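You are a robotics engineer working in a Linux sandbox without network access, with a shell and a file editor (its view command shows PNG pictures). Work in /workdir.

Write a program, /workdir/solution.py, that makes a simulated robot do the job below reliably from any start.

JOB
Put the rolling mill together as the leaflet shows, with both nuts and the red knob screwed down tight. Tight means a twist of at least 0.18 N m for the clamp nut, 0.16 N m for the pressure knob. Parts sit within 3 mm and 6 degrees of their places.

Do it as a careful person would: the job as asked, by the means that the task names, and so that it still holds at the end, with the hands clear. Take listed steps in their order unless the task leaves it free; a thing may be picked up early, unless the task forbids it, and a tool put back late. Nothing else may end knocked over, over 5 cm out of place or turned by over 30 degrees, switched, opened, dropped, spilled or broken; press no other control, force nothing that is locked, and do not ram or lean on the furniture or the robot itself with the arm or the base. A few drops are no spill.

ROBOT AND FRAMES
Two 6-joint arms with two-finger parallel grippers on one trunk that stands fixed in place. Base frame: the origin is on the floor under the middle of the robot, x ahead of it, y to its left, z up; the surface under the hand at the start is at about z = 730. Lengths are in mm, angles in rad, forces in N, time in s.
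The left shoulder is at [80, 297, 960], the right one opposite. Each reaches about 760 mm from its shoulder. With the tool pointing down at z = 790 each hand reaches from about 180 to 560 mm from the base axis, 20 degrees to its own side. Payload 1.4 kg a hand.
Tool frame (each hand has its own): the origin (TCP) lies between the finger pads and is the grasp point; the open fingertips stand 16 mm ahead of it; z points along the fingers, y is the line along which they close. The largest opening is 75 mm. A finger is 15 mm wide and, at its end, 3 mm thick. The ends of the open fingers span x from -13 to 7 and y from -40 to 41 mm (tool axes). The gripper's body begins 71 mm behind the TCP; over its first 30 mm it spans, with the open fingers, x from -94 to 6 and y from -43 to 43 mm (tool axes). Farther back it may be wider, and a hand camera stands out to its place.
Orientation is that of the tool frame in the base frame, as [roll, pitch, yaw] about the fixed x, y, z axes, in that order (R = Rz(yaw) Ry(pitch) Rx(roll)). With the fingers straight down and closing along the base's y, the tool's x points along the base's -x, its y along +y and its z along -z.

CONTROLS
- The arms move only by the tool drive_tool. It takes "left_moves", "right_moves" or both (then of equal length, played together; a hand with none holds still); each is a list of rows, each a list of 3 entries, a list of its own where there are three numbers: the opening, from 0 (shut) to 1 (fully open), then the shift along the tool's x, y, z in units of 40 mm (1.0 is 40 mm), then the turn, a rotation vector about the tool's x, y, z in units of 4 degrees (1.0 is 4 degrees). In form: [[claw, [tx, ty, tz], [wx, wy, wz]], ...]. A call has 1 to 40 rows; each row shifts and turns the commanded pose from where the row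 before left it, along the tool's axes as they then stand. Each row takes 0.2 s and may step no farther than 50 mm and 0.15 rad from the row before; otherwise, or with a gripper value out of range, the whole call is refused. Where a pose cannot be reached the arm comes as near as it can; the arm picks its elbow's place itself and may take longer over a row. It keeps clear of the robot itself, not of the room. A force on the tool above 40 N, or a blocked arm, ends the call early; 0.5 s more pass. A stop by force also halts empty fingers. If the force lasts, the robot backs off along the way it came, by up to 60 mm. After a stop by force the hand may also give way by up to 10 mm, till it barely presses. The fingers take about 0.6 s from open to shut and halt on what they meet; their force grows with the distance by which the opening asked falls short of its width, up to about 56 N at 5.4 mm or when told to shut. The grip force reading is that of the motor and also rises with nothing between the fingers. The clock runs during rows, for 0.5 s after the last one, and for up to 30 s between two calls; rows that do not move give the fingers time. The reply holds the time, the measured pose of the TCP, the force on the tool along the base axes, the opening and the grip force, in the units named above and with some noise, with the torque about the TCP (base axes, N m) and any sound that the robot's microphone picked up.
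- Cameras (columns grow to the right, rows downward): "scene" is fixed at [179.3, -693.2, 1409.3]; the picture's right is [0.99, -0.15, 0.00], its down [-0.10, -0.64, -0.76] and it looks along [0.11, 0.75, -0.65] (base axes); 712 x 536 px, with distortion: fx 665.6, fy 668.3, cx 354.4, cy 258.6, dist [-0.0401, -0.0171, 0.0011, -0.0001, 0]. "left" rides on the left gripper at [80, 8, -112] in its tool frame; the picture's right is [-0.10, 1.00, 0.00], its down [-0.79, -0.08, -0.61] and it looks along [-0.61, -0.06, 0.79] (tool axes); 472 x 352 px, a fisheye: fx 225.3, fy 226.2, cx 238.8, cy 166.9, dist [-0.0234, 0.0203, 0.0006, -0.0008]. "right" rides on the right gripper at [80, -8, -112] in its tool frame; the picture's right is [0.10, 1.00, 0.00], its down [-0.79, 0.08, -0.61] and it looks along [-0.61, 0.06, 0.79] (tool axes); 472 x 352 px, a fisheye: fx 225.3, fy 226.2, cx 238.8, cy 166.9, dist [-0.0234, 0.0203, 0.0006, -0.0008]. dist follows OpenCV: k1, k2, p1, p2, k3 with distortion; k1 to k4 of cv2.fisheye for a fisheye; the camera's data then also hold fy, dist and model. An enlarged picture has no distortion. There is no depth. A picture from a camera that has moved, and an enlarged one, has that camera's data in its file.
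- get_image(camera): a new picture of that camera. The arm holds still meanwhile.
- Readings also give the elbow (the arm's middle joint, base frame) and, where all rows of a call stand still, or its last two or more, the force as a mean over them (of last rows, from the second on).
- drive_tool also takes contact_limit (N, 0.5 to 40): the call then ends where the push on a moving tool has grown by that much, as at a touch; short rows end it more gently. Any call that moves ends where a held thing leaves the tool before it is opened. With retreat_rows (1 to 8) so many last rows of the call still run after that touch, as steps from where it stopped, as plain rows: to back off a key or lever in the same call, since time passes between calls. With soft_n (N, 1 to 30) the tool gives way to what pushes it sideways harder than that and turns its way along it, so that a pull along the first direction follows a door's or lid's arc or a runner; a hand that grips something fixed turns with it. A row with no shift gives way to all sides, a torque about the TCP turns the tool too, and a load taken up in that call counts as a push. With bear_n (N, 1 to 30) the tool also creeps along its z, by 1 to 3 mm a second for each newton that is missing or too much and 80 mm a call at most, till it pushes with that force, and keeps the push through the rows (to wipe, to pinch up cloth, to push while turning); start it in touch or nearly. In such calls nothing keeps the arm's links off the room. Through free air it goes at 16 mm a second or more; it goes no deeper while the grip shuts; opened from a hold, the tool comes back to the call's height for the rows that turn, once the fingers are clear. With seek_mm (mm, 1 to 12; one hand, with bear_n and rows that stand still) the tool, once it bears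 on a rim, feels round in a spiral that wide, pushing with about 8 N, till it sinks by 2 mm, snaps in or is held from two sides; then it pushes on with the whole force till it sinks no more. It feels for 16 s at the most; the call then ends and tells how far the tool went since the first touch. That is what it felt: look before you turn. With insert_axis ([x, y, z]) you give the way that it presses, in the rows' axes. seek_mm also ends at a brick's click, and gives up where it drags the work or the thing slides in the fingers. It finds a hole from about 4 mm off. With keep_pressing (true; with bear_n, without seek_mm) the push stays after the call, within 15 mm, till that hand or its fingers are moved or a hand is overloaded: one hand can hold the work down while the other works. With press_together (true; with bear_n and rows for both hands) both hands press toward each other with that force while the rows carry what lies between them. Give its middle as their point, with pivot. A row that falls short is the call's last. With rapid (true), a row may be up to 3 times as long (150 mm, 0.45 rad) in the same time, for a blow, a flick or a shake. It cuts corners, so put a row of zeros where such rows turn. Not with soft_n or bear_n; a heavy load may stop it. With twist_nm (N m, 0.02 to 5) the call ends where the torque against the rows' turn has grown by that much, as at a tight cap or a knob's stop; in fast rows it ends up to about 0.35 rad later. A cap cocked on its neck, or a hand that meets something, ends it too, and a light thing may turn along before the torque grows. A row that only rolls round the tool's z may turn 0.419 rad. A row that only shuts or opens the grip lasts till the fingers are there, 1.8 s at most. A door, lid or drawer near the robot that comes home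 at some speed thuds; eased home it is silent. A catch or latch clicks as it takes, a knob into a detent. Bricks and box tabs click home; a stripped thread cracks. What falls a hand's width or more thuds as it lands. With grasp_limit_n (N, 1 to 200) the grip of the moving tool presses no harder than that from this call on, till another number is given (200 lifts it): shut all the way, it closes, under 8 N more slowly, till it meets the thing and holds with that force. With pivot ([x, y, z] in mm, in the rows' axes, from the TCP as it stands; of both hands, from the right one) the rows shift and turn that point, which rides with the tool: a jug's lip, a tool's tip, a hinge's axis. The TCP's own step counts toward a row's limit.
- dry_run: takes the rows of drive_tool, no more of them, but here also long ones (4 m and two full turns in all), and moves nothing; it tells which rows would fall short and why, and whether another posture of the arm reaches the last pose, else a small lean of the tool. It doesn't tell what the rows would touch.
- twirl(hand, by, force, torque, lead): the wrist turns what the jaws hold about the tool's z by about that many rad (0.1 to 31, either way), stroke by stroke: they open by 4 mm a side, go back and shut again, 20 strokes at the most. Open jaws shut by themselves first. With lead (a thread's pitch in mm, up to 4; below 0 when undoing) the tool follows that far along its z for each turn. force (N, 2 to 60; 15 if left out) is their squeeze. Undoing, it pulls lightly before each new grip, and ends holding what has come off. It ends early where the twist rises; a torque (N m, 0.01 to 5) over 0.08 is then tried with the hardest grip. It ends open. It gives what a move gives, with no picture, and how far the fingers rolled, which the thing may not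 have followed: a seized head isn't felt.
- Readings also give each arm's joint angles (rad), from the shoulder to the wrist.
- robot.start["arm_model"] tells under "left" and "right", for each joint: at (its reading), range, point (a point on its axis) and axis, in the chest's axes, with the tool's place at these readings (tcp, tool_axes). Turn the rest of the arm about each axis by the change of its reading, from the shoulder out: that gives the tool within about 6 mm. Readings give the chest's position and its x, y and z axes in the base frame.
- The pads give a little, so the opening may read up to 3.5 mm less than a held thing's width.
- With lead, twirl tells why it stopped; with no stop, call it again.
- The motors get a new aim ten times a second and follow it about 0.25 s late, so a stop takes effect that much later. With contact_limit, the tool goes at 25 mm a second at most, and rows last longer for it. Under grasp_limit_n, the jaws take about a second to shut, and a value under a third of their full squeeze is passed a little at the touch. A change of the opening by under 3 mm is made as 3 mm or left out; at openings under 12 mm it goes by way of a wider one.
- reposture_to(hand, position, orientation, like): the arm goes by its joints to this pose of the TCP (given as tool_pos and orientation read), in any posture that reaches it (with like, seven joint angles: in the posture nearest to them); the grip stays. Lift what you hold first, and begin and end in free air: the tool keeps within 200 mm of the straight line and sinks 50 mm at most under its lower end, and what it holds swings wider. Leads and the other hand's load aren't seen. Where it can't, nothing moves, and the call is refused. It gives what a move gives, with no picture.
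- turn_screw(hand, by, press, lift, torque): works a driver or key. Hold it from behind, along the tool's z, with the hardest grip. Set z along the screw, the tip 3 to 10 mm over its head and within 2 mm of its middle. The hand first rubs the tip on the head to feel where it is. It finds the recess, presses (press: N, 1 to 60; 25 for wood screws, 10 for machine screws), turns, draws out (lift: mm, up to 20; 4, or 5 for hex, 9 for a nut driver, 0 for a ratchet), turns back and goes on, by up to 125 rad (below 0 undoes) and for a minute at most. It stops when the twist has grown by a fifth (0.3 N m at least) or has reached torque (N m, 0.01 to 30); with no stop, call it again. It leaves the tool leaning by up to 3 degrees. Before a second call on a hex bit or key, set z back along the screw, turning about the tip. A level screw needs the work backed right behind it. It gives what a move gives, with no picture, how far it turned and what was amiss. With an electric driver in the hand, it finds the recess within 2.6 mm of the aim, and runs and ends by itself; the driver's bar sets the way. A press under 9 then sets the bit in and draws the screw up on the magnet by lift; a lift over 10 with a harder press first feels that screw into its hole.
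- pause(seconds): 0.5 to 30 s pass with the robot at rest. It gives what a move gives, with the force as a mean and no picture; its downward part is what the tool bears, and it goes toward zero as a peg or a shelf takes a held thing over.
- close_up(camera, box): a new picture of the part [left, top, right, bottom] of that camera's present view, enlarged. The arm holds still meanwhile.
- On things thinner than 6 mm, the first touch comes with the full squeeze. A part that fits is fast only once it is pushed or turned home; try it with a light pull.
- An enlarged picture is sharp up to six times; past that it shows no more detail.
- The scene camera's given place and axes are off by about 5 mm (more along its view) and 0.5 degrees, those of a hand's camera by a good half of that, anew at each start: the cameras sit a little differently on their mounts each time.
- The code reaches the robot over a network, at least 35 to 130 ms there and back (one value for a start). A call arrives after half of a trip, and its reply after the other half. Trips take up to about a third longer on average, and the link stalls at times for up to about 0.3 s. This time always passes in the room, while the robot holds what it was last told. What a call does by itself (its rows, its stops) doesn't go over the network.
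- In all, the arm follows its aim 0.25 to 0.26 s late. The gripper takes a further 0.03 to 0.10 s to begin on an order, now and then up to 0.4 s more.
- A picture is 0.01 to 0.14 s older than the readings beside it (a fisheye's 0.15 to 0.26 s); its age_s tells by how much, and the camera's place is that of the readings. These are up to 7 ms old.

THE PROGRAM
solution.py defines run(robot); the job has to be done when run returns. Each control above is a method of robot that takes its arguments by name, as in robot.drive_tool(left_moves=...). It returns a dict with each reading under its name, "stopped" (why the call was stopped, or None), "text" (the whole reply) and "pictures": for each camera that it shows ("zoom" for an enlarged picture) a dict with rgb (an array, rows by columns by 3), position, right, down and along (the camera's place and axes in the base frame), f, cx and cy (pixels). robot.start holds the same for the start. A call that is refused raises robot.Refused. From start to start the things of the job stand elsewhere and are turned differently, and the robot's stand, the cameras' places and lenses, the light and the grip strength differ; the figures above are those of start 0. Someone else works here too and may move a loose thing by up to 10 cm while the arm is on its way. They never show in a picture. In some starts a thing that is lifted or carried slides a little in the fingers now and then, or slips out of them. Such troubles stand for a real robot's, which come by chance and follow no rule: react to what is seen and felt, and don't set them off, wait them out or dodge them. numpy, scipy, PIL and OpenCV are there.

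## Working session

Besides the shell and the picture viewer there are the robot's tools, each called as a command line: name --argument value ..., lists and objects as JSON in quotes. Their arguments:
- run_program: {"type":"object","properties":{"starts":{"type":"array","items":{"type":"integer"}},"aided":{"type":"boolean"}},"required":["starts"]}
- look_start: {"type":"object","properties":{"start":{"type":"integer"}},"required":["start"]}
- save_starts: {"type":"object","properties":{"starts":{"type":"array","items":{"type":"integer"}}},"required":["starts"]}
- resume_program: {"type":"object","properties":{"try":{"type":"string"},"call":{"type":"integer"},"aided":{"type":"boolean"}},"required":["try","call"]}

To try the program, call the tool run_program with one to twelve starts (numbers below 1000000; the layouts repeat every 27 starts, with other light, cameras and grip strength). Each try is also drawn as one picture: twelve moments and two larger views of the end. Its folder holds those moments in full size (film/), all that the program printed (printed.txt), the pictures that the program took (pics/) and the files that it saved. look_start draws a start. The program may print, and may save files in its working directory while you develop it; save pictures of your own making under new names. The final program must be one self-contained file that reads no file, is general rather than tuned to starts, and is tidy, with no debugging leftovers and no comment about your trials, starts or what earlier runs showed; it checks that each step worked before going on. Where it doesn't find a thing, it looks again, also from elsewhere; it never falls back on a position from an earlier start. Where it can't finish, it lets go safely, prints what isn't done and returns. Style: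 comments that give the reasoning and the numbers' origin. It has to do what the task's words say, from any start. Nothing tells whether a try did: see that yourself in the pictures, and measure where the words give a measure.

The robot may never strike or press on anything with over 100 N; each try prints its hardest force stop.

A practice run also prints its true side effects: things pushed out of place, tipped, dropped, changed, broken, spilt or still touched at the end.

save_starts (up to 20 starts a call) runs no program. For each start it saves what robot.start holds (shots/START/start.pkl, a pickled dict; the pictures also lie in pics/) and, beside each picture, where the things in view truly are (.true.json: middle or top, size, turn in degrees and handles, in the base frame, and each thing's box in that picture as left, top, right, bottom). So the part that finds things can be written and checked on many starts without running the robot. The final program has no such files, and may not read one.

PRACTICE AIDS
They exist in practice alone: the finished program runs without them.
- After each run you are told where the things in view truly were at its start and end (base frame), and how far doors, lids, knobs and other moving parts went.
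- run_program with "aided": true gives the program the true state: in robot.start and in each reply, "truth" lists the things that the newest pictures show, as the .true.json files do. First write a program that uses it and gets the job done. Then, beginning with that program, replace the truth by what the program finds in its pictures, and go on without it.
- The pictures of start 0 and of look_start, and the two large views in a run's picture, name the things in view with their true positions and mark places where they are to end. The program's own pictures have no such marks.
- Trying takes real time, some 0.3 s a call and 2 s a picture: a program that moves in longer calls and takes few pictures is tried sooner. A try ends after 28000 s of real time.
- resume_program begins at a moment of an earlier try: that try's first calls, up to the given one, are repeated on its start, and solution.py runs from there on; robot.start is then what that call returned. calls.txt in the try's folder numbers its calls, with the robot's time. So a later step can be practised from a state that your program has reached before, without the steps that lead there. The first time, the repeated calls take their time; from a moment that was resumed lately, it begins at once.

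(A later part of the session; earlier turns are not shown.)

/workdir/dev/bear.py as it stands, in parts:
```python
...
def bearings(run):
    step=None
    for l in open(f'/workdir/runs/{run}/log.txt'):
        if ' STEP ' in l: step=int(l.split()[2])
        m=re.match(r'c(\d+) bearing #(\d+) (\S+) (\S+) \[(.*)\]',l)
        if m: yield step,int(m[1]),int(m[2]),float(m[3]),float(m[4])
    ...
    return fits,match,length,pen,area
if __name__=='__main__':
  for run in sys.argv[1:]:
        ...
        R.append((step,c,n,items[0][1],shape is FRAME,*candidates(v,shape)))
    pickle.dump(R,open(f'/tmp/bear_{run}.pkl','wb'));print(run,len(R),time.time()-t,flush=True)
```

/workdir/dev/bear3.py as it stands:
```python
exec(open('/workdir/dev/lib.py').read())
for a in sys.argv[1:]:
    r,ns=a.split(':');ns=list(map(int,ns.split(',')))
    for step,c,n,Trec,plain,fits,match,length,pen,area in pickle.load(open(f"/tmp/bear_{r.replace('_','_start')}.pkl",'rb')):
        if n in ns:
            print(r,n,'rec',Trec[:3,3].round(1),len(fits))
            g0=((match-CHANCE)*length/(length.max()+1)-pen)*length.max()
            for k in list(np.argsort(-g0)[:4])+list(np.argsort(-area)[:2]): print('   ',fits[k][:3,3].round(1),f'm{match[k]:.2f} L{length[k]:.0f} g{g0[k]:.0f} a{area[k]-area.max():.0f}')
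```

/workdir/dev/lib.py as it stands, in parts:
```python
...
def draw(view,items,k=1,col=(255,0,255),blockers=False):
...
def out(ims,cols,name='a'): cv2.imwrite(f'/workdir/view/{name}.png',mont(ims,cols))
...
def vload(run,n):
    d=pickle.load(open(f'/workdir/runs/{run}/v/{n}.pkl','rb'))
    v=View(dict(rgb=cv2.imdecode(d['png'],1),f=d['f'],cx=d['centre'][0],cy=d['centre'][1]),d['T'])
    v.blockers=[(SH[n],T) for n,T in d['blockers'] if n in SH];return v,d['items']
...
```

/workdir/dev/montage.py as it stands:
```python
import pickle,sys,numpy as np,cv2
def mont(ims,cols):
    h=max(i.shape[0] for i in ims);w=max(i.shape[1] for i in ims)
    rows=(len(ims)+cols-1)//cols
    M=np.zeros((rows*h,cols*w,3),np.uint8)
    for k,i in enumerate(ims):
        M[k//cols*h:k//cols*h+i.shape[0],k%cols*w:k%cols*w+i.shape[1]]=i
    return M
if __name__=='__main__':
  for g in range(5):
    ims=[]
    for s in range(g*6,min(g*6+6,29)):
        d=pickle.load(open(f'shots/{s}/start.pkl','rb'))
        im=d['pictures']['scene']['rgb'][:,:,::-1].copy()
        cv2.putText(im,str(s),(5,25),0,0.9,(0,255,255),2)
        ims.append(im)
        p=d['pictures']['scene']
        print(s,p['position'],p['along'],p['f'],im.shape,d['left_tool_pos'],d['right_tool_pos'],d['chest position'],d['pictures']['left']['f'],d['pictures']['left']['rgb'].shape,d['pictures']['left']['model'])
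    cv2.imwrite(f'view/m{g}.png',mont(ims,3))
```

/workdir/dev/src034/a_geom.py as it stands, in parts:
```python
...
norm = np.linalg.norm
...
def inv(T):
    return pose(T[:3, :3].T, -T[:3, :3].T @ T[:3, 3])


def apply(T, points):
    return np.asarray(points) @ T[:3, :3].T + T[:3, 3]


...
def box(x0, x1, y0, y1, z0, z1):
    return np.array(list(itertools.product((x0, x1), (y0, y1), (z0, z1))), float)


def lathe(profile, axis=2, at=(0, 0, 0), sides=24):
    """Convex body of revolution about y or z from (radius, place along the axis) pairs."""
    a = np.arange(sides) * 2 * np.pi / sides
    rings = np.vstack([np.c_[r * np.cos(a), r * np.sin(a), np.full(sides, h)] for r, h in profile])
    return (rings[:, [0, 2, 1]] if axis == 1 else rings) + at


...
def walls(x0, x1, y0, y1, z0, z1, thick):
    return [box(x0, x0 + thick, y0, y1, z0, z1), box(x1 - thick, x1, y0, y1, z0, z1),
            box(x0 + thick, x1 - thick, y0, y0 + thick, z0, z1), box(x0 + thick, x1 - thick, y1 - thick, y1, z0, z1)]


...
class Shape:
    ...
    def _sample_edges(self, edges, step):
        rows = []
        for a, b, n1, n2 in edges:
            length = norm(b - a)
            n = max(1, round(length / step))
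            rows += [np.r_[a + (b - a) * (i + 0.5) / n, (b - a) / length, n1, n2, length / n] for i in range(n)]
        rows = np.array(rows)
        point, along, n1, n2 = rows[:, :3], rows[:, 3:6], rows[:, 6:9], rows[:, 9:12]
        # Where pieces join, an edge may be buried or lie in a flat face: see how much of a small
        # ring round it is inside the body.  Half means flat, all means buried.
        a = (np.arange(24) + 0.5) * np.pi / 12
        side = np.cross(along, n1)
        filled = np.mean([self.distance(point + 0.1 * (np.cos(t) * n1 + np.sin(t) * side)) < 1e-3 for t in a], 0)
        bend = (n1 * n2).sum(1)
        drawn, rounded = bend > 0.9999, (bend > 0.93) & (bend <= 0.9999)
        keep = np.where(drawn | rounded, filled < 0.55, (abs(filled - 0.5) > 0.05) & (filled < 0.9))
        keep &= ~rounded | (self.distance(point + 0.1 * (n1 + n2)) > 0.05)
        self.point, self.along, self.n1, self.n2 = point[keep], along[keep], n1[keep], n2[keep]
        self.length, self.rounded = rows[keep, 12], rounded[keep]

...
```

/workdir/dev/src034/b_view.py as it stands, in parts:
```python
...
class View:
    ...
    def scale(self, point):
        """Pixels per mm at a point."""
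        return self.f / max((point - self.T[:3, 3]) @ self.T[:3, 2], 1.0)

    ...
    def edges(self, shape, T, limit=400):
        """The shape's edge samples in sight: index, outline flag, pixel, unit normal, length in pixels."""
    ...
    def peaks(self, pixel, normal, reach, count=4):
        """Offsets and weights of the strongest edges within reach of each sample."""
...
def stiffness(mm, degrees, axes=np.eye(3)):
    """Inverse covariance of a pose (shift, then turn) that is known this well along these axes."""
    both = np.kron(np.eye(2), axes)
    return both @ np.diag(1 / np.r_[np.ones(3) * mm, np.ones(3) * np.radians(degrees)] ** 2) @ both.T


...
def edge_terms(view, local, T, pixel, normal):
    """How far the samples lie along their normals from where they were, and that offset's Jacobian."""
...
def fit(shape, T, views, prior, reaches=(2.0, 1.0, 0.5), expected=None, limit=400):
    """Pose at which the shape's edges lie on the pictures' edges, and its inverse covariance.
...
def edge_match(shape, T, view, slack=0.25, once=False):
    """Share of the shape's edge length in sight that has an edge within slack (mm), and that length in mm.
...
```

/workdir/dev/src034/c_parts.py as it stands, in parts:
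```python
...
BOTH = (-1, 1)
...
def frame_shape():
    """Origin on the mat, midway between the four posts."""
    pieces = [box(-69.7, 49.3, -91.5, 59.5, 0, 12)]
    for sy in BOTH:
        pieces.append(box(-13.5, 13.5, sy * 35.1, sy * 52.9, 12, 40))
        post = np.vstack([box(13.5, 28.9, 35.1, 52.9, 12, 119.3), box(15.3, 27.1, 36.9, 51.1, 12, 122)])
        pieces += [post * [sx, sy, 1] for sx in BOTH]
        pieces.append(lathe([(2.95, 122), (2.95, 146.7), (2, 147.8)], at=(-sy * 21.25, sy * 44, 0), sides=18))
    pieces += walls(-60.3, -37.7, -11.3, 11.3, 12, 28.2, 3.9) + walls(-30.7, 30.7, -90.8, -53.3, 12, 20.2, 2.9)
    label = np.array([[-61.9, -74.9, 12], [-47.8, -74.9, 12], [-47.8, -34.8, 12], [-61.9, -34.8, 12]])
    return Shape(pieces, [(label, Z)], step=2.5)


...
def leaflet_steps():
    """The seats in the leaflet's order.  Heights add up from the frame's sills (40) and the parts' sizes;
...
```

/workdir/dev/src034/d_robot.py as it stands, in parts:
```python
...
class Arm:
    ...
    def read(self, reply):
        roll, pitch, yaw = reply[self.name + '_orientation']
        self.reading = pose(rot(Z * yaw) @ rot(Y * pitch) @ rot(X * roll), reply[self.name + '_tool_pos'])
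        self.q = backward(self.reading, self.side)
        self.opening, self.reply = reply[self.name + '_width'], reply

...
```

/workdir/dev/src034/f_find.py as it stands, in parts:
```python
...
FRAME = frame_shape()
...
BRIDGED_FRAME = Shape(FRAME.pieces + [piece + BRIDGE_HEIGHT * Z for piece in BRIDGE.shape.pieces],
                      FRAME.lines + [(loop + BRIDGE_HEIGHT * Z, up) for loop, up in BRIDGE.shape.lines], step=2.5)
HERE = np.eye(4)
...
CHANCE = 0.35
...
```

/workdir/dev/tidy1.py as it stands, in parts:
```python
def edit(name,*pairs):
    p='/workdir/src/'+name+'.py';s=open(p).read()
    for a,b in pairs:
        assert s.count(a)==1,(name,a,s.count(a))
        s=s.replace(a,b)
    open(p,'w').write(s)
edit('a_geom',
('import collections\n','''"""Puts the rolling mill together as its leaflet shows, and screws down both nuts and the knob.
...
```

View /workdir/view/a.png

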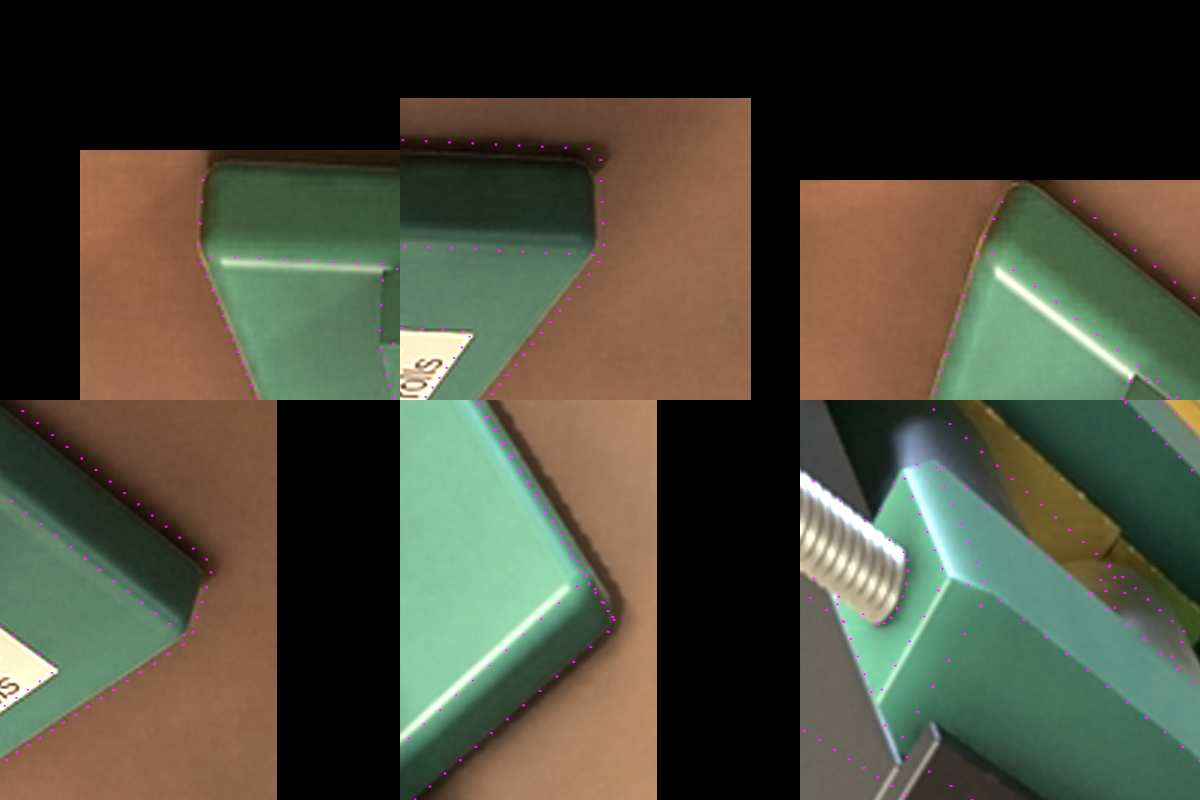

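```bash
cd /workdir && sed -n '/def distance/,$p' src/a_geom.py; sed -n '/^def box/,/^class Shape/p' src/a_geom.py; sed -n '/^class Obstacles/,/def arm_clearance/p' src/e_room.py
```

```text
    def distance(self, points):
        """Signed distance to the body; a little too small off its edges and corners."""
        d = self.planes[:, :3] @ np.asarray(points, np.float32).T + self.planes[:, 3:]
        return np.maximum.reduceat(d, self.first).min(0)

    def skin(self):
        """Points about 4 mm apart all over the body, for telling how near it comes to other things."""
        grid = np.stack(np.meshgrid(*(np.linspace(a + 0.2, b - 0.2, 2 + int((b - a) / 5))
                                      for a, b in zip(self.low, self.high))), -1).reshape(-1, 3)
        points = np.vstack([self.corners, self.point, grid[abs(self.distance(grid) + 1.5) < 1.5]])
        return points[np.unique(np.floor(points / 4), axis=0, return_index=True)[1]]

    def hides(self, eye, points, slack=0.03):
        """Which of the points the body hides from the eye (both in the body's frame)."""
        ray = points - eye
        t = np.clip(ray @ (self.middle - eye) / (ray * ray).sum(1), 0, 1)
        near = np.flatnonzero(norm(eye + ray * t[:, None] - self.middle, axis=1) < self.radius)
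        hidden = np.zeros(len(points), bool)
        if len(near):
            height = (self.planes[:, :3] @ eye + self.planes[:, 3] + slack).astype(np.float32)[:, None]
            rate = self.planes[:, :3] @ ray[near].T.astype(np.float32) + np.float32(1e-9)
            with np.errstate(divide='ignore', invalid='ignore'):
                t = -height / rate
            enter = np.maximum.reduceat(np.where(rate < 0, t, 0), self.first)
            leave = np.minimum.reduceat(np.where(rate > 0, t, 1), self.first)
            hidden[near] = (enter < np.minimum(leave, 1)).any(0)
        return hidden

    def seen_edges(self, eye, limit=400):
        """Edge samples that the eye sees, and whether each lies on an outline."""
        sight = eye - self.point
        f1, f2 = (self.n1 * sight).sum(1) > 0, (self.n2 * sight).sum(1) > 0
        index = np.flatnonzero(np.where(self.rounded, f1 != f2, f1 | f2))
        if len(index) > 2 * limit:
            index = index[np.linspace(0, len(index) - 1, 2 * limit).astype(int)]
        index = index[~self.hides(eye, self.point[index])]
        return index, f1[index] != f2[index]

    def sketch(self, direction):
        """The look from afar, kept for directions 10 degrees apart: points on edges, the same a step along
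        their edges and points spread over the outline's area; then that edge length and that area."""
        key = tuple(np.round(6 * direction).astype(int))
        if key not in self.sketches:
            sight = unit(np.add(key, 0.01))
            eye = self.middle + 400 * sight
            index, outline = self.seen_edges(eye, 10000)
            foreshortening = norm(np.cross(self.along[index], sight), axis=1)
            total = np.cumsum(self.length[index] * np.where(outline, 1, 0.6) * foreshortening)
            index = index[np.searchsorted(total, (np.arange(80) + 0.5) * total[-1] / 80)]
            across = np.linspace(-self.radius, self.radius, 30)
            grid = self.middle + np.array([(a, b, 0) for a in across for b in across]) @ swing(Z, sight).T
            grid = grid[self.hides(eye, 2 * grid - eye)]
            inner = grid[np.linspace(0, len(grid) - 1, 80).astype(int)]
            self.sketches[key] = (np.vstack([self.point[index], self.point[index] + self.along[index], inner]),
                                  total[-1], len(grid) * (across[1] - across[0]) ** 2)
        return self.sketches[key]
def box(x0, x1, y0, y1, z0, z1):
    return np.array(list(itertools.product((x0, x1), (y0, y1), (z0, z1))), float)


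def lathe(profile, axis=2, at=(0, 0, 0), sides=24):
    """Convex body of revolution about y or z from (radius, place along the axis) pairs."""
    a = np.arange(sides) * 2 * np.pi / sides
    rings = np.vstack([np.c_[r * np.cos(a), r * np.sin(a), np.full(sides, h)] for r, h in profile])
    return (rings[:, [0, 2, 1]] if axis == 1 else rings) + at


def prism(outline, y0, y1):
    """Convex outline in the x-z plane, drawn out along y."""
    return np.array([(x, y, z) for x, z in outline for y in (y0, y1)], float)


def walls(x0, x1, y0, y1, z0, z1, thick):
    return [box(x0, x0 + thick, y0, y1, z0, z1), box(x1 - thick, x1, y0, y1, z0, z1),
            box(x0 + thick, x1 - thick, y0, y0 + thick, z0, z1), box(x0 + thick, x1 - thick, y1 - thick, y1, z0, z1)]


def circle(radius, centre, normal):
    """A line drawn on a face (the rim of a hole): its points and the face's normal."""
    return lathe([(radius, 0)]) @ swing(Z, normal).T + centre, np.asarray(normal, float)


class Shape:
class Obstacles:
    def __init__(self, things, balls=None):
        self.things = [(shape, inv(T)) for shape, T in things]
        corners = [apply(T, shape.hull) for shape, T in things]
        self.low, self.high = np.array([c.min(0) for c in corners]), np.array([c.max(0) for c in corners])
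        self.balls = balls

    def clearance(self, centres, radii=0.0, cap=30.0):
        """Least gap (mm, up to cap) between a set of balls and the obstacles."""
        radii = np.broadcast_to(radii, len(centres))
        low, high = (centres - radii[:, None]).min(0), (centres + radii[:, None]).max(0)
        apart = np.maximum(self.low - high, low - self.high).max(1)
        for k in np.argsort(apart):
            if apart[k] >= cap:
                break
            shape, back = self.things[k]
            local = apply(back, centres)
            near = np.maximum(shape.low - local, local - shape.high).max(1) - radii < cap
            if near.any():
                cap = min(cap, float((shape.distance(local[near]) - radii[near]).min()))
        if self.balls is not None:
            others, sizes = self.balls
            near = np.maximum(others - high, low - others).max(1) - sizes < cap
            if near.any():
                cap = min(cap, (cdist(centres, others[near]) - radii[:, None] - sizes[near]).min())
        return cap

    def arm_clearance(self, arm, q, opening, load=None, cap=30.0):
```

```bash
cd /workdir && cat > dev/frame_ba.py <<'E'
exec(open('/workdir/dev/bear.py').read().split("if __name__")[0])
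def rounded_box(x0,x1,y0,y1,z0,z1,r):
    a=np.radians(np.arange(9,360,18));ring=r*np.c_[np.cos(a),np.sin(a),0*a]/math.cos(a[0])
    ball=np.vstack([np.roll(ring,k,1) for k in range(3)])
    return (box(x0+r,x1-r,y0+r,y1-r,z0+r,z1-r)[:,None]+ball).reshape(-1,3)
P0=dict(x0=-70,x1=50,y0=-92,y1=60,z0=0,zt=12,r=3,lx0=-61.9,lx1=-47.8,ly0=-74.9,ly1=-34.8,px=30.7,py0=-90.8,pz=20.2,pt=2.9,sx0=-60.3,sx1=-37.7,sy=11.3,sz=28.2,st=3.9,ox=28.9,oy=52.9,iy=35.1,ix=13.5,ch=119.3,top=122,c=1.8)
def build(p):
    g=type('g',(),p)
    pieces=[rounded_box(g.x0,g.x1,g.y0,g.y1,g.z0,g.zt,g.r)]
    for sy in BOTH:
        pieces.append(box(-g.ix,g.ix,sy*g.iy,sy*g.oy,g.zt,40))
        post=np.vstack([box(g.ix,g.ox,g.iy,g.oy,g.zt,g.ch),box(g.ix+g.c,g.ox-g.c,g.iy+g.c,g.oy-g.c,g.zt,g.top)])
        pieces+=[post*[sx,sy,1] for sx in BOTH]
        pieces.append(lathe([(2.95,g.top),(2.95,146.7),(2,147.8)],at=(-sy*21.25,sy*44,0),sides=18))
    pieces+=walls(g.sx0,g.sx1,-g.sy,g.sy,g.zt,g.sz,g.st)+walls(-g.px,g.px,g.py0,-53.3,g.zt,g.pz,g.pt)
    label=np.array([[g.lx0,g.ly0,g.zt],[g.lx1,g.ly0,g.zt],[g.lx1,g.ly1,g.zt],[g.lx0,g.ly1,g.zt]])
    return Shape(pieces,[(label,Z)],step=2.5)
if __name__=='__main__':
    rng=np.random.default_rng(int(sys.argv[1]));V=[]
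    for run in [r[5:] for r in sorted(glob.glob('runs/03[34]_start*')) if '104' not in r]:
        L=[b for b in bearings(run) if b[0]<12 and b[3]>0.55]
        for k in rng.permutation(len(L))[:6]:
            v,items=vload(run,L[k][2]);V.append([v,items[0][1]])
    p=dict(P0);K=list(p)
    print('old',np.mean([edge_match(FRAME,T,v,0.4)[0] for v,T in V]))
    for it in range(5):
        S=build(p);D=[]
        for k in K:
            S2=build({**p,k:p[k]+0.04});j=cKDTree(np.c_[S2.point,3*abs(S2.along),S2.n1+S2.n2]).query(np.c_[S.point,3*abs(S.along),S.n1+S.n2])[1]
            d=S2.point[j]-S.point;d-=S.along*(d*S.along).sum(1,keepdims=True);d[norm(d,axis=1)>0.1]=0;D.append(d/0.04)
        D=np.array(D);sig=np.array([2.0 if i<7 else 0.5 if i<20 else 0.05 if i<22 else 0.3 for i in range(len(K))])
        H=np.diag(30/sig**2);b=-H@np.array([p[k]-P0[k] for k in K])
        for e in V:
            v=e[0];e[1]=T=fit(S,e[1],[v],stiffness(5,1.3),(1.5,0.8,0.5),expected=HERE,limit=600)[0]
            index,_,pixel,normal,length=v.edges(S,T,600);px=max(2.5,0.7*v.scale(T[:3,3]));place,weight=v.peaks(pixel,normal,px)
            like=weight*np.exp(-.5*(place/(0.5*px))**2);pick=like.argmax(1)[:,None];w=np.minimum(length/12,1)*np.take_along_axis(like,pick,1)[:,0];m=np.take_along_axis(place,pick,1)[:,0]
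            J=edge_terms(v,S.point[index],T,pixel,normal)[1];G=np.einsum('knj,nj->nk',D[:,index]@T[:3,:3].T,J[:,:3])
            A=np.linalg.inv((J.T*w)@J+stiffness(5,1.3));C=(G.T*w)@J
            H+=(G.T*w)@G-C@A@C.T;b+=(G.T*w)@m-C@A@((J.T*w)@m)
        print(it,len(S.planes),len(S.point),'match',np.mean([edge_match(S,T,v,0.4)[0] for v,T in V]).round(3))
        for k,d in zip(K,np.linalg.solve(H,b)): p[k]+=1.3*d
    print({k:round(float(x),2) for k,x in p.items()})
E
export OMP_NUM_THREADS=1; time python dev/frame_ba.py 0
```

```text
old 0.6689247870124968
0 286 4300 match 0.726
1 286 4340 match 0.745
2 286 4340 match 0.746
3 286 4340 match 0.746
4 286 4340 match 0.747
{'x0': -69.71, 'x1': 49.85, 'y0': -91.74, 'y1': 59.91, 'z0': 0.23, 'zt': 12.16, 'r': 2.66, 'lx0': -61.99, 'lx1': -47.82, 'ly0': -75.06, 'ly1': -34.9, 'px': 30.74, 'py0': -90.71, 'pz': 20.15, 'pt': 2.93, 'sx0': -60.31, 'sx1': -37.63, 'sy': 11.34, 'sz': 28.06, 'st': 3.92, 'ox': 28.9, 'oy': 52.88, 'iy': 35.22, 'ix': 13.6, 'ch': 119.39, 'top': 121.82, 'c': 1.62}
real	0m45.438s
user	0m44.571s
sys	0m0.544s
```

```bash
cd /workdir && cat > /tmp/e.py <<'E'
exec(open('/workdir/dev/tidy1.py').read().split("edit('a_geom'")[0])
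edit('a_geom',('''def lathe(profile''','''def rounded(corners, radius):
    """A box with all its edges rounded off, in steps of 18 degrees."""
    a = np.radians(np.arange(9, 360, 18))
    ring = radius / np.cos(a[0]) * np.c_[np.cos(a), np.sin(a), 0 * a]
    inner = corners - radius * np.sign(corners - corners.mean(0))
    return np.vstack([corner + np.roll(ring, k, 1) for corner in inner for k in range(3)])


def lathe(profile'''),
('''drawn, rounded = bend''','''drawn, curved = bend'''),('drawn | rounded,','drawn | curved,'),('keep &= ~rounded |','keep &= ~curved |'),
('self.length, self.rounded = rows[keep, 12], rounded[keep]','self.length, self.curved = rows[keep, 12], curved[keep]'),('np.where(self.rounded,','np.where(self.curved,'))
edit('c_parts',('pieces = [box(-69.7, 49.3, -91.5, 59.5, 0, 12)]','pieces = [rounded(box(-69.7, 49.85, -91.75, 59.9, 0.2, 12), 2.6)]'))
E
python /tmp/e.py; grep -n "\.rounded" src/*.py dev/hook_dev.py dev/mock.py; mkdir -p /tmp/old; mv /tmp/bear_*.pkl /tmp/old/
export OMP_NUM_THREADS=1; (python dev/bear.py 034_start127 034_start129 034_start128 034_start108 033_start86 &  python dev/bear.py 034_start131 033_start89 034_start133 034_start121 034_start110; wait)
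```

```text
034_start131 153 89.736745595932
034_start127 170 101.75569891929626
033_start89 181 104.81700325012207
034_start129 166 96.22196507453918
034_start128 111 61.42373871803284
034_start133 120 68.17727160453796
034_start121 103 69.54996299743652
034_start108 122 81.66249895095825
034_start110 112 65.3689296245575
033_start86 119 67.40698432922363
```

```bash
cd /workdir && cat > dev/bear4.py <<'E'
exec(open('/workdir/dev/lib.py').read())
seats=leaflet_steps()
for D,W in (('/tmp/old',0),('/tmp',0),('/tmp',0.05)):
    S=collections.defaultdict(list);M=collections.defaultdict(list);big=[]
    for f in sorted(glob.glob(D+'/bear_*.pkl')):
        run=f.split('bear_')[1][:-4];L=open(f'/workdir/runs/{run}/log.txt').read().split('\n')
        lined={int(a.split()[2][1:]) for a,b in zip(L,L[1:]) if ' bearing ' in a and (' lined up' in b or ' end ' in b)}
        prev=None
        for step,c,n,Trec,plain,fits,match,length,pen,area in pickle.load(open(f,'rb')):
            g=((match-CHANCE)*length+W*area)/(length.max()+1)-pen;T=fits[g.argmax()];p=seats[step].T[:3,3];key=seats[step].kind.name.split()[-1]
            far=[x for x,U in zip(g,fits) if norm(apply(U,p)-apply(T,p))>2.5]
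            if n in lined:
                M[key].append(g.max()-max(far,default=0))
                d=norm(apply(inv(T)@inv(prev[0])@prev[1],p)-p);S[key].append(d)
                if d>3.5: big.append(f'{run[9:]}[{step}]#{n}:{d:.0f}')
            prev=Trec,T
    print(D,W);print(' '.join(f'{k}:{np.median(v):.2f}/{np.percentile(v,95):.1f}/m{np.percentile(M[k],10):.2f}' for k,v in S.items()));print('  ',' '.join(big))
E
OMP_NUM_THREADS=1 python dev/bear4.py; python dev/bear3.py 034_129:188,190,192 | cut -c1-60
```

```text
/tmp/old 0
block:0.94/1.8/m0.16 roller:0.79/1.7/m0.11 yoke:0.69/1.5/m0.16 gear:0.87/2.2/m0.02 guard:0.87/3.7/m0.01 wheel:0.87/3.0/m0.02 rest:0.96/2.3/m0.08 plate:0.86/2.3/m0.05 nut:1.01/4.2/m0.05 knob:1.48/6.4/m0.04
   89[9]#327:9 89[9]#335:10 89[9]#337:4 108[13]#346:4 108[13]#348:6 110[9]#214:4 110[14]#357:5 121[15]#357:4 121[15]#359:4 127[9]#254:5 127[9]#266:4 127[9]#268:4 127[9]#278:4 127[9]#312:5 127[9]#324:5 127[9]#330:4 127[9]#332:4 127[14]#489:6 127[15]#522:8 128[10]#269:4 128[10]#285:6 129[7]#190:8 129[7]#216:7 129[15]#522:6 129[15]#524:7 133[15]#588:6 133[15]#590:6
/tmp 0
block:0.96/1.7/m0.20 roller:0.76/1.6/m0.14 yoke:0.73/1.5/m0.17 gear:0.82/2.1/m0.11 guard:0.70/2.4/m0.11 wheel:0.62/1.9/m0.14 rest:0.80/2.1/m0.23 plate:0.96/3.6/m0.09 nut:0.99/2.3/m0.07 knob:1.77/7.2/m0.03
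   86[12]#307:4 86[12]#309:6 86[12]#311:4 89[9]#327:9 89[9]#335:9 89[9]#337:4 89[14]#493:4 108[15]#416:6 121[15]#359:5 127[13]#451:4 127[15]#522:12 129[15]#522:6 129[15]#524:7 133[15]#558:4 133[15]#560:5 133[15]#588:7 133[15]#590:6
/tmp 0.05
block:0.96/1.7/m0.21 roller:0.76/1.6/m0.15 yoke:0.73/1.5/m0.18 gear:0.83/2.1/m0.12 guard:0.72/2.4/m0.14 wheel:0.64/1.9/m0.13 rest:0.80/2.1/m0.25 plate:0.96/3.6/m0.08 nut:1.04/2.4/m0.10 knob:1.74/7.2/m0.02
   86[12]#307:4 86[12]#309:6 86[12]#311:4 89[9]#327:9 89[9]#335:9 89[9]#337:4 89[14]#493:4 108[15]#416:6 121[15]#359:5 127[13]#451:4 127[15]#522:12 129[15]#522:6 129[15]#524:7 133[15]#588:7 133[15]#590:6
034_129 188 rec [ 0.4 -0.1 -0.1] 21
    [0.6 0.1 0.2] m0.69 L678 g229 a-19
    [ 0.4 -2.3  0.7] m0.52 L683 g116 a-509
    [-0.2 -0.7  1.4] m0.51 L684 g107 a-385
    [-0.3  1.9 -1.6] m0.51 L678 g105 a-109
    [ 0.8  0.8 -0.4] m0.48 L668 g88 a0
    [0.6 0.1 0.2] m0.69 L678 g229 a-19
034_129 190 rec [-1.4  7.8 -2.3] 22
    [ 0.4  0.3 -0.1] m0.66 L682 g214 a-64
    [-0.2  1.4 -0.8] m0.59 L676 g164 a0
    [-0.4  1.7 -1.6] m0.52 L671 g110 a-119
    [-0.1 -1.6  0.6] m0.50 L697 g104 a-329
    [-0.2  1.4 -0.8] m0.59 L676 g164 a0
    [ 0.4  0.3 -0.1] m0.66 L682 g214 a-64
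034_129 192 rec [-1.2  1.   0.1] 25
    [ 0.7 -6.7  2.5] m0.66 L719 g213 a-104
    [ 0.4 -5.6  2.2] m0.60 L716 g176 a-24
    [ 0.3 -5.3  2.2] m0.54 L723 g135 a-44
    [ 3.1  5.2 -1.5] m0.53 L670 g118 a-633
    [ 1.3 -4.7  1.6] m0.52 L724 g117 a0
    [ 0.4 -5.6  2.2] m0.60 L716 g176 a-24
```

```bash
cd /workdir; cat > dev/bear5.py <<'E'
exec(open('/workdir/dev/lib.py').read())
ims=[];S=int(sys.argv[1])
for a in sys.argv[3:]:
    r,ns=a.split(':');ns=list(map(int,ns.split(',')));r=r.replace('_','_start')
    for step,c,n,Trec,plain,fits,match,length,pen,area in pickle.load(open(f"/tmp/bear_{r}.pkl",'rb')):
        if n in ns:
            k=((match-CHANCE)*length/(length.max()+1)-pen).argmax();v,_=vload(r,n)
            ims.append(label(draw(v,[(FRAME if plain else BRIDGED_FRAME,fits[k])],k=S/v.size[0],blockers=True),f'{r[9:]} {n} m{match[k]:.2f} L{length[k]:.0f} eye{v.T[:3,3].round()}'))
out(ims,int(sys.argv[2]))
E
OMP_NUM_THREADS=1 python dev/bear5.py 440 3 034_127:522 034_129:522 034_133:588 034_108:416 034_121:359 033_86:309
```

```text
(no output)
```

View /workdir/view/a.png

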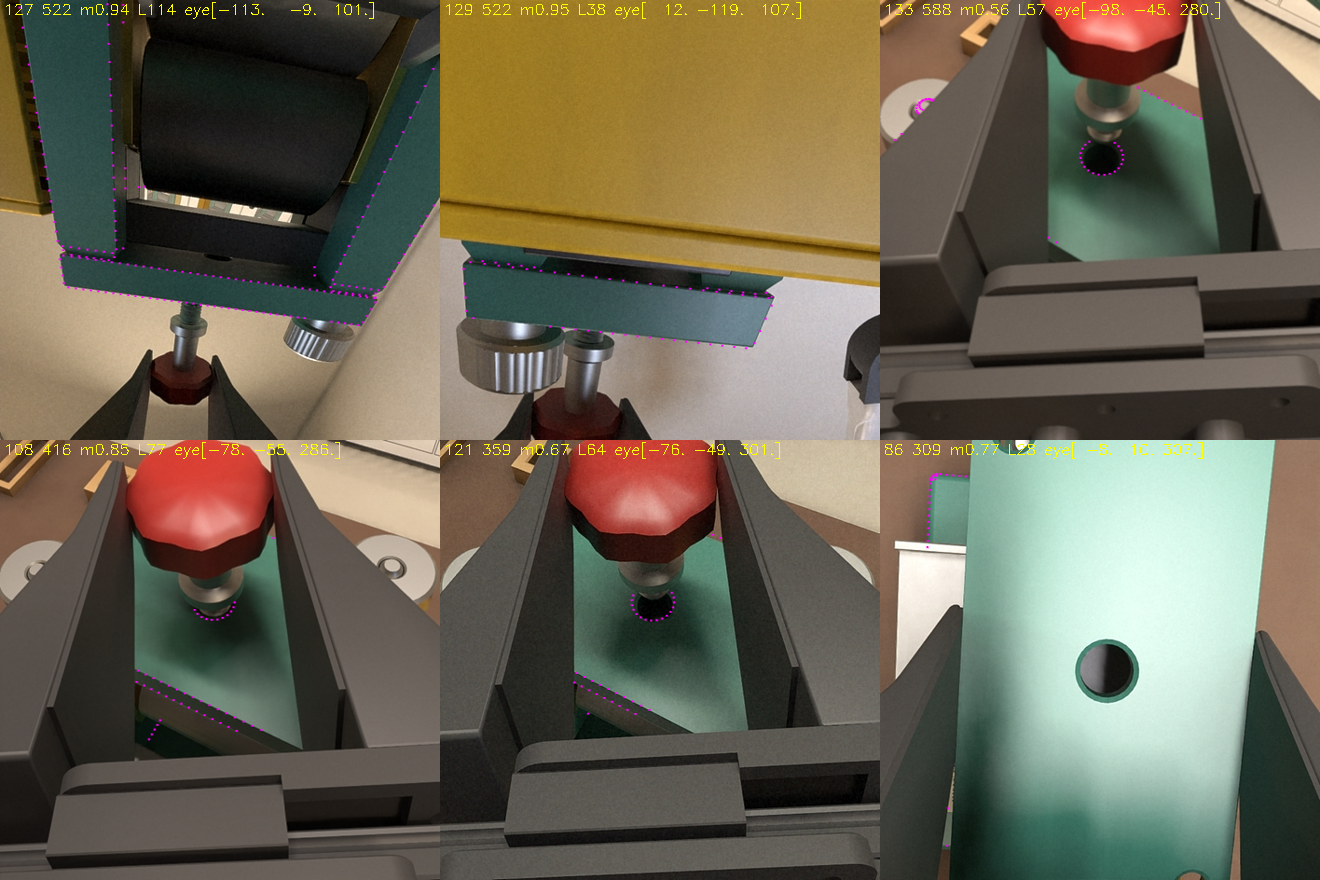

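```bash
cd /workdir && cat > /tmp/m.py <<'E'
exec(open('/workdir/dev/lib.py').read())
for run in ('034_start127','034_start129','033_start89'):
    R={n:(Trec,fits[((match-CHANCE)*length/(length.max()+1)-pen).argmax()]) for step,c,n,Trec,plain,fits,match,length,pen,area in pickle.load(open(f"/tmp/bear_{run}.pkl",'rb')) if step==9}
    on=False;k=0;print(run)
    for l in open(f'/workdir/runs/{run}/log.txt'):
        w=l.split()
        if w[1]=='bearing' and int(w[2][1:]) in R:
            on=True;a,b=R[int(w[2][1:])];p=np.array([0,-72,20.]);e=(apply(inv(b)@a,p)-p).round(1);continue
        if on and w[1] in('lined','advance','jam','end','SETBACK'):
            print(' '.join(l.replace('[ ','[').split())[:100],('TRUE-BELIEVED',e) if w[1] in('lined','end') else '');k+=1
            if k>24: break
E
OMP_NUM_THREADS=1 python /tmp/m.py | sed "s/array//; s/'TRUE-BELIEVED', /err/"
```

```text
034_start127
c628 lined up [-0.6 0.4 -0.6 -0.8 -0.2 0.1] [0.2 -1.7 -3.7 1.3 1.8 -0.1] (err([ 0.3,  1.4, -1.2]))
c629 advance 17.00 [-0.3 2.6 3.6 0.3 -0.3 0.4] 
c630 advance 33.75 [-1. 0.4 3.1 0.4 -0. 0.3] 
c633 lined up [2.9 -3. 3.7 -0.4 0.1 0.3] [0.1 -1.1 -1.9 10.2 37.8 -7. ] (err([-1.9,  6.4, -2.7]))
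c636 lined up [1.5 -1.4 1. 0.3 -0.1 -0.2] [0.5 -0.7 -0.7 -1.8 -0.3 -1.1] (err([-1.7,  6.5, -2.7]))
c639 lined up [1.8 -1.2 -0.7 -0.2 -0.3 -0.6] [1.2 -0.7 -1.6 -0.2 1.7 -0.7] (err([-1.8,  6.1, -2.6]))
c642 lined up [0.8 -2.6 -2.1 -1.2 -0.2 -0.6] [1.3 -1.3 -1.8 -0.1 3.4 -0.2] (err([-1.8,  6.6, -2.7]))
c643 advance 15.04 [0.6 -2. 7.6 -0. 0.1 -0.4] 
c645 advance 15.04 [1.1 -1.5 8.1 0. 0.3 -0.6] 
c647 advance 15.04 [2. -1.3 7.9 0.3 0.5 -0.6] 
c648 advance 15.04 [2.6 -1.7 7.4 0.8 0.6 -0.6] 
c648 jam [2.7 -1.8 7.4 0.8 0.6 -0.6] 
c652 lined up [-4.8 -0.9 -5.5 -0.8 0.1 -0.6] [1.2 -2.7 -3.4 0.3 4.1 -0.6] (err([ 0.9,  5.2, -1.7]))
c655 lined up [-3.1 0. -2.4 0.3 0.6 -0.2] [1. -2.8 -4.1 -2.3 6.1 1. ] (err([ 0.7,  4.7, -1.6]))
c658 lined up [3. -1.6 -0.2 0.5 0.2 0.7] [0.5 -3.1 -4.8 -0.7 6.6 1.3] (err([-2. ,  6.2, -2.6]))
c661 lined up [-4.2 -0.8 -5.1 -1.4 0. -0.6] [0.4 -5.4 -4.3 -2.8 7.5 0.8] (err([ 0.8,  4.7, -1.7]))
c662 advance 12.09 [-0.4 -1.2 6.7 0.2 0.4 -0.1] 
c664 advance 12.09 [-0.5 0.3 6.4 0.6 0.7 -0.1] 
c666 advance 12.09 [0.6 -0.9 6.8 0.3 0.6 -0.2] 
c667 advance 12.09 [-0.2 0.1 6.4 1.1 0.9 -0.1] 
c667 jam [-0. -0. 6.5 1.1 0.9 -0.1] 
c671 lined up [-1.5 -3.5 -1. 0.5 0.6 0.1] [0.8 -5.7 -5.7 -3.2 7.1 1.1] (err([ 1. ,  6.4, -2.6]))
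c674 lined up [3. -2.8 -0.3 -0.1 0.2 -0.6] [2.3 -5.6 -4.7 -6.6 6.9 1.2] (err([-0.9,  6.1, -2.5]))
c677 lined up [0.9 -4.8 -1.9 -2. 0.1 -0.7] [3.2 -5.3 -7.2 -5.9 8. 1.9] (err([-1.7,  6.4, -2.7]))
c680 lined up [-2.4 -4.3 -4. -0.6 0.8 0.1] [ 2.6 -5.3 -8.5 -17.8 18.9 2.9] (err([-1.8,  6.8, -2.6]))
034_start129
c772 lined up [2.2 -1. 2.6 -0.3 -0.2 -0.2] [0.7 -1.4 -2.6 0.3 -1.1 -0.7] (err([ 0.2,  1.6, -1.2]))
c775 lined up [-0.1 -4.2 -1.3 0.1 -0.1 -0.5] [0.5 -1.1 -3.5 0.1 0.8 -0.1] (err([ 0.3,  1.7, -1.1]))
c778 lined up [0.8 -0.4 1.2 -0.2 -0.2 -0.1] [1. -0.3 -4. 0.9 1.3 -0.3] (err([ 0.4,  2.3, -1.7]))
c781 lined up [1. 0.7 1. 0.1 -0.2 0. ] [1. -0.5 -2.4 -0.2 2.4 -0.5] (err([ 0.3,  3.7, -1.2]))
c782 advance 17.00 [-1.8 0.8 1.2 0.1 0.4 0.1] 
c783 advance 33.33 [-1. 0.6 0.9 0.2 0.4 0.2] 
c786 lined up [0.6 2. -0.4 0.5 0.5 0.1] [1. -0.9 -2. -0.1 1.1 0.2] (err([ 0.1,  1.1, -0.8]))
c789 lined up [-2.1 -0.3 -2.1 -0.3 0.5 -0.2] [1.1 -6.5 1.7 -6.7 -4.4 -2. ] (err([ 0.2,  1.3, -0.8]))
c792 lined up [-1.5 0.5 -1.2 0.3 0.2 0. ] [0.5 -6.4 0.5 -6.3 -3.2 -1.1] (err([ 0.1,  1.1, -0.7]))
c795 lined up [-0.3 0.2 -0.6 0.2 -0.3 0.1] [0.1 -7.1 -0.2 -4.7 -3.6 -2. ] (err([ 0.2,  1.3, -0.9]))
c796 advance 16.38 [3.1 1.8 8.3 0.5 -1.1 0. ] 
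c798 advance 16.38 [2.9 1.6 8.2 0.7 -0.8 -0.2] 
c800 advance 16.38 [2.6 2. 8.2 0.4 -0.6 -0.4] 
c801 advance 16.38 [2. 3.1 8.5 1.1 -0.2 -0.2] 
c801 jam [2. 3. 8.6 1.1 -0.2 -0.2] 
c805 lined up [3.1 1.3 3.1 0.4 -0.4 -0.1] [0.7 -6.1 0.3 -3.1 -3.7 -1.9] (err([ 0.1,  1. , -0.7]))
c808 lined up [1.3 0.8 1.3 0.3 -0.4 -0.2] [1.1 -5.1 0.7 -3.4 -3.3 -1.4] (err([-0.1,  0. , -0.1]))
c811 lined up [1.5 -0.1 2. 0.3 -0.2 -0. ] [1. -3.9 -0.2 -1. -2.2 -1.4] (err([ 0. ,  0.7, -0.6]))
c814 lined up [0.3 -0.8 0.3 0.3 0.2 -0.2] [1.2 -3.8 -0.3 -1.6 -3. -1.2] (err([-0.1,  0.7, -0.6]))
c815 advance 17.25 [-0.3 -0.5 1.8 0. 0.3 -0.1] 
c817 end [-0.2 -1.3 3.1 -0.7 -0. -0.5] (err([ 0.4,  1.6, -1.1]))
c820 end [0.6 -0.2 7.7 -0.4 -0.2 -0.4] (err([ 0. ,  0.7, -0.5]))
c823 end [0.6 0.2 7.4 -0.1 -0.2 -0.2] (err([ 0. ,  0.3, -0.3]))
c823 jam [0.6 0.2 7.4 -0.1 -0.2 -0.2] 
c827 lined up [-0.5 -1.1 -6.9 0.2 0.1 -0.7] [1.4 -3.4 -2.2 0.4 -2.1 -0.1] (err([ 0.2,  1.4, -0.9]))
033_start89
c522 lined up [1.3 -1.8 0.6 0.2 0.2 -0.6] [0.2 -0.8 -4. 1.2 1.2 0.2] (err([ 0.1,  1.3, -0.8]))
c525 lined up [1.9 0.5 1.5 -0. -0. -0.1] [0.1 -0.7 -3. 1.3 0.2 0.2] (err([-0.2,  1.5, -0.9]))
c528 lined up [-2.3 -0.1 -2.3 0.1 0.1 -0.2] [0.2 -1.5 -4.1 1.1 0.2 0.9] (err([ 0. ,  1.2, -0.7]))
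c531 lined up [2.1 1.7 2.3 0.1 -0.2 0.1] [0.3 -1.4 -2.5 1.3 -0.1 0.4] (err([-0.2,  1.5, -0.9]))
c532 advance 17.00 [-0.6 0.6 2.5 0.2 0.1 0. ] 
c533 advance 32.30 [-1.1 0.5 2.5 0. 0.2 0.1] 
c536 lined up [0.3 1.5 0.2 0.3 -0.8 -0.1] [0.3 -2. -0.6 -0.9 -1. -0. ] (err([-0.1,  0.1, -0.1]))
c539 lined up [-0.9 0.9 0.3 0.1 -0.3 0. ] [0.2 -0.7 -2.8 0.9 -0.5 -0.1] (err([-0.1,  0.1, -0.1]))
c542 lined up [0.4 0.8 1.6 -0.1 -0.3 0.1] [-0.3 0.3 -3. 1.8 0.2 0.7] (err([-0.1,  0.1, -0.1]))
c543 advance 18.01 [2.4 2.9 7.1 1. -0.7 0.2] 
c545 advance 18.01 [4.3 2.8 6.7 0.9 -1. 0.1] 
c547 advance 18.01 [3.3 3. 6.8 0.9 -0.7 0.3] 
c548 advance 18.01 [3.5 5. 6.8 1.6 -0.9 0.3] 
c548 jam [3.4 4.8 7. 1.6 -0.9 0.3] 
c552 lined up [-1.8 -1.4 -4.2 -0.9 0.5 -0.3] [-0.6 -2.1 -3.2 1.1 1.1 1.1] (err([-0. ,  0.2, -0.2]))
c555 lined up [-0.2 0.4 -1.4 0.2 0. 0. ] [-0.9 -3. -3.1 1.4 2.2 1.6] (err([-0.1,  0.1, -0.1]))
c556 advance 15.02 [2.5 2.8 7. 1.2 -0.9 0.4] 
c558 advance 15.02 [4.5 2.5 6.5 1. -1. 0.3] 
c560 advance 15.02 [2.1 3.2 6.8 0.7 -0.8 0.3] 
c561 advance 15.02 [2.7 4.4 6.6 1.7 -0.9 0.3] 
c561 jam [2.6 4.2 6.8 1.7 -0.9 0.3] 
c565 lined up [0.8 -1.9 1. -0. -0. -0.5] [-0.7 -2.4 -3.4 0.5 2.1 1.2] (err([-0.1,  0.1, -0.1]))
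c568 lined up [3.6 -0.1 4.1 0.4 -0.3 -0.1] [-0.1 -1. -1.7 -0.1 1.9 0.9] (err([-0.1,  0.3, -0.3]))
c571 lined up [-1.5 -2.8 0.2 -1.9 -0.4 -1.6] [0. -0.4 -3.4 -0.4 0.8 1.3] (err([-0. ,  0.3, -0.2]))
c574 lined up [-0.4 2.4 -0.2 1.5 0.1 1. ] [0.1 0.5 -4.3 0.4 3.8 1.6] (err([-0. ,  0.1, -0.1]))
```

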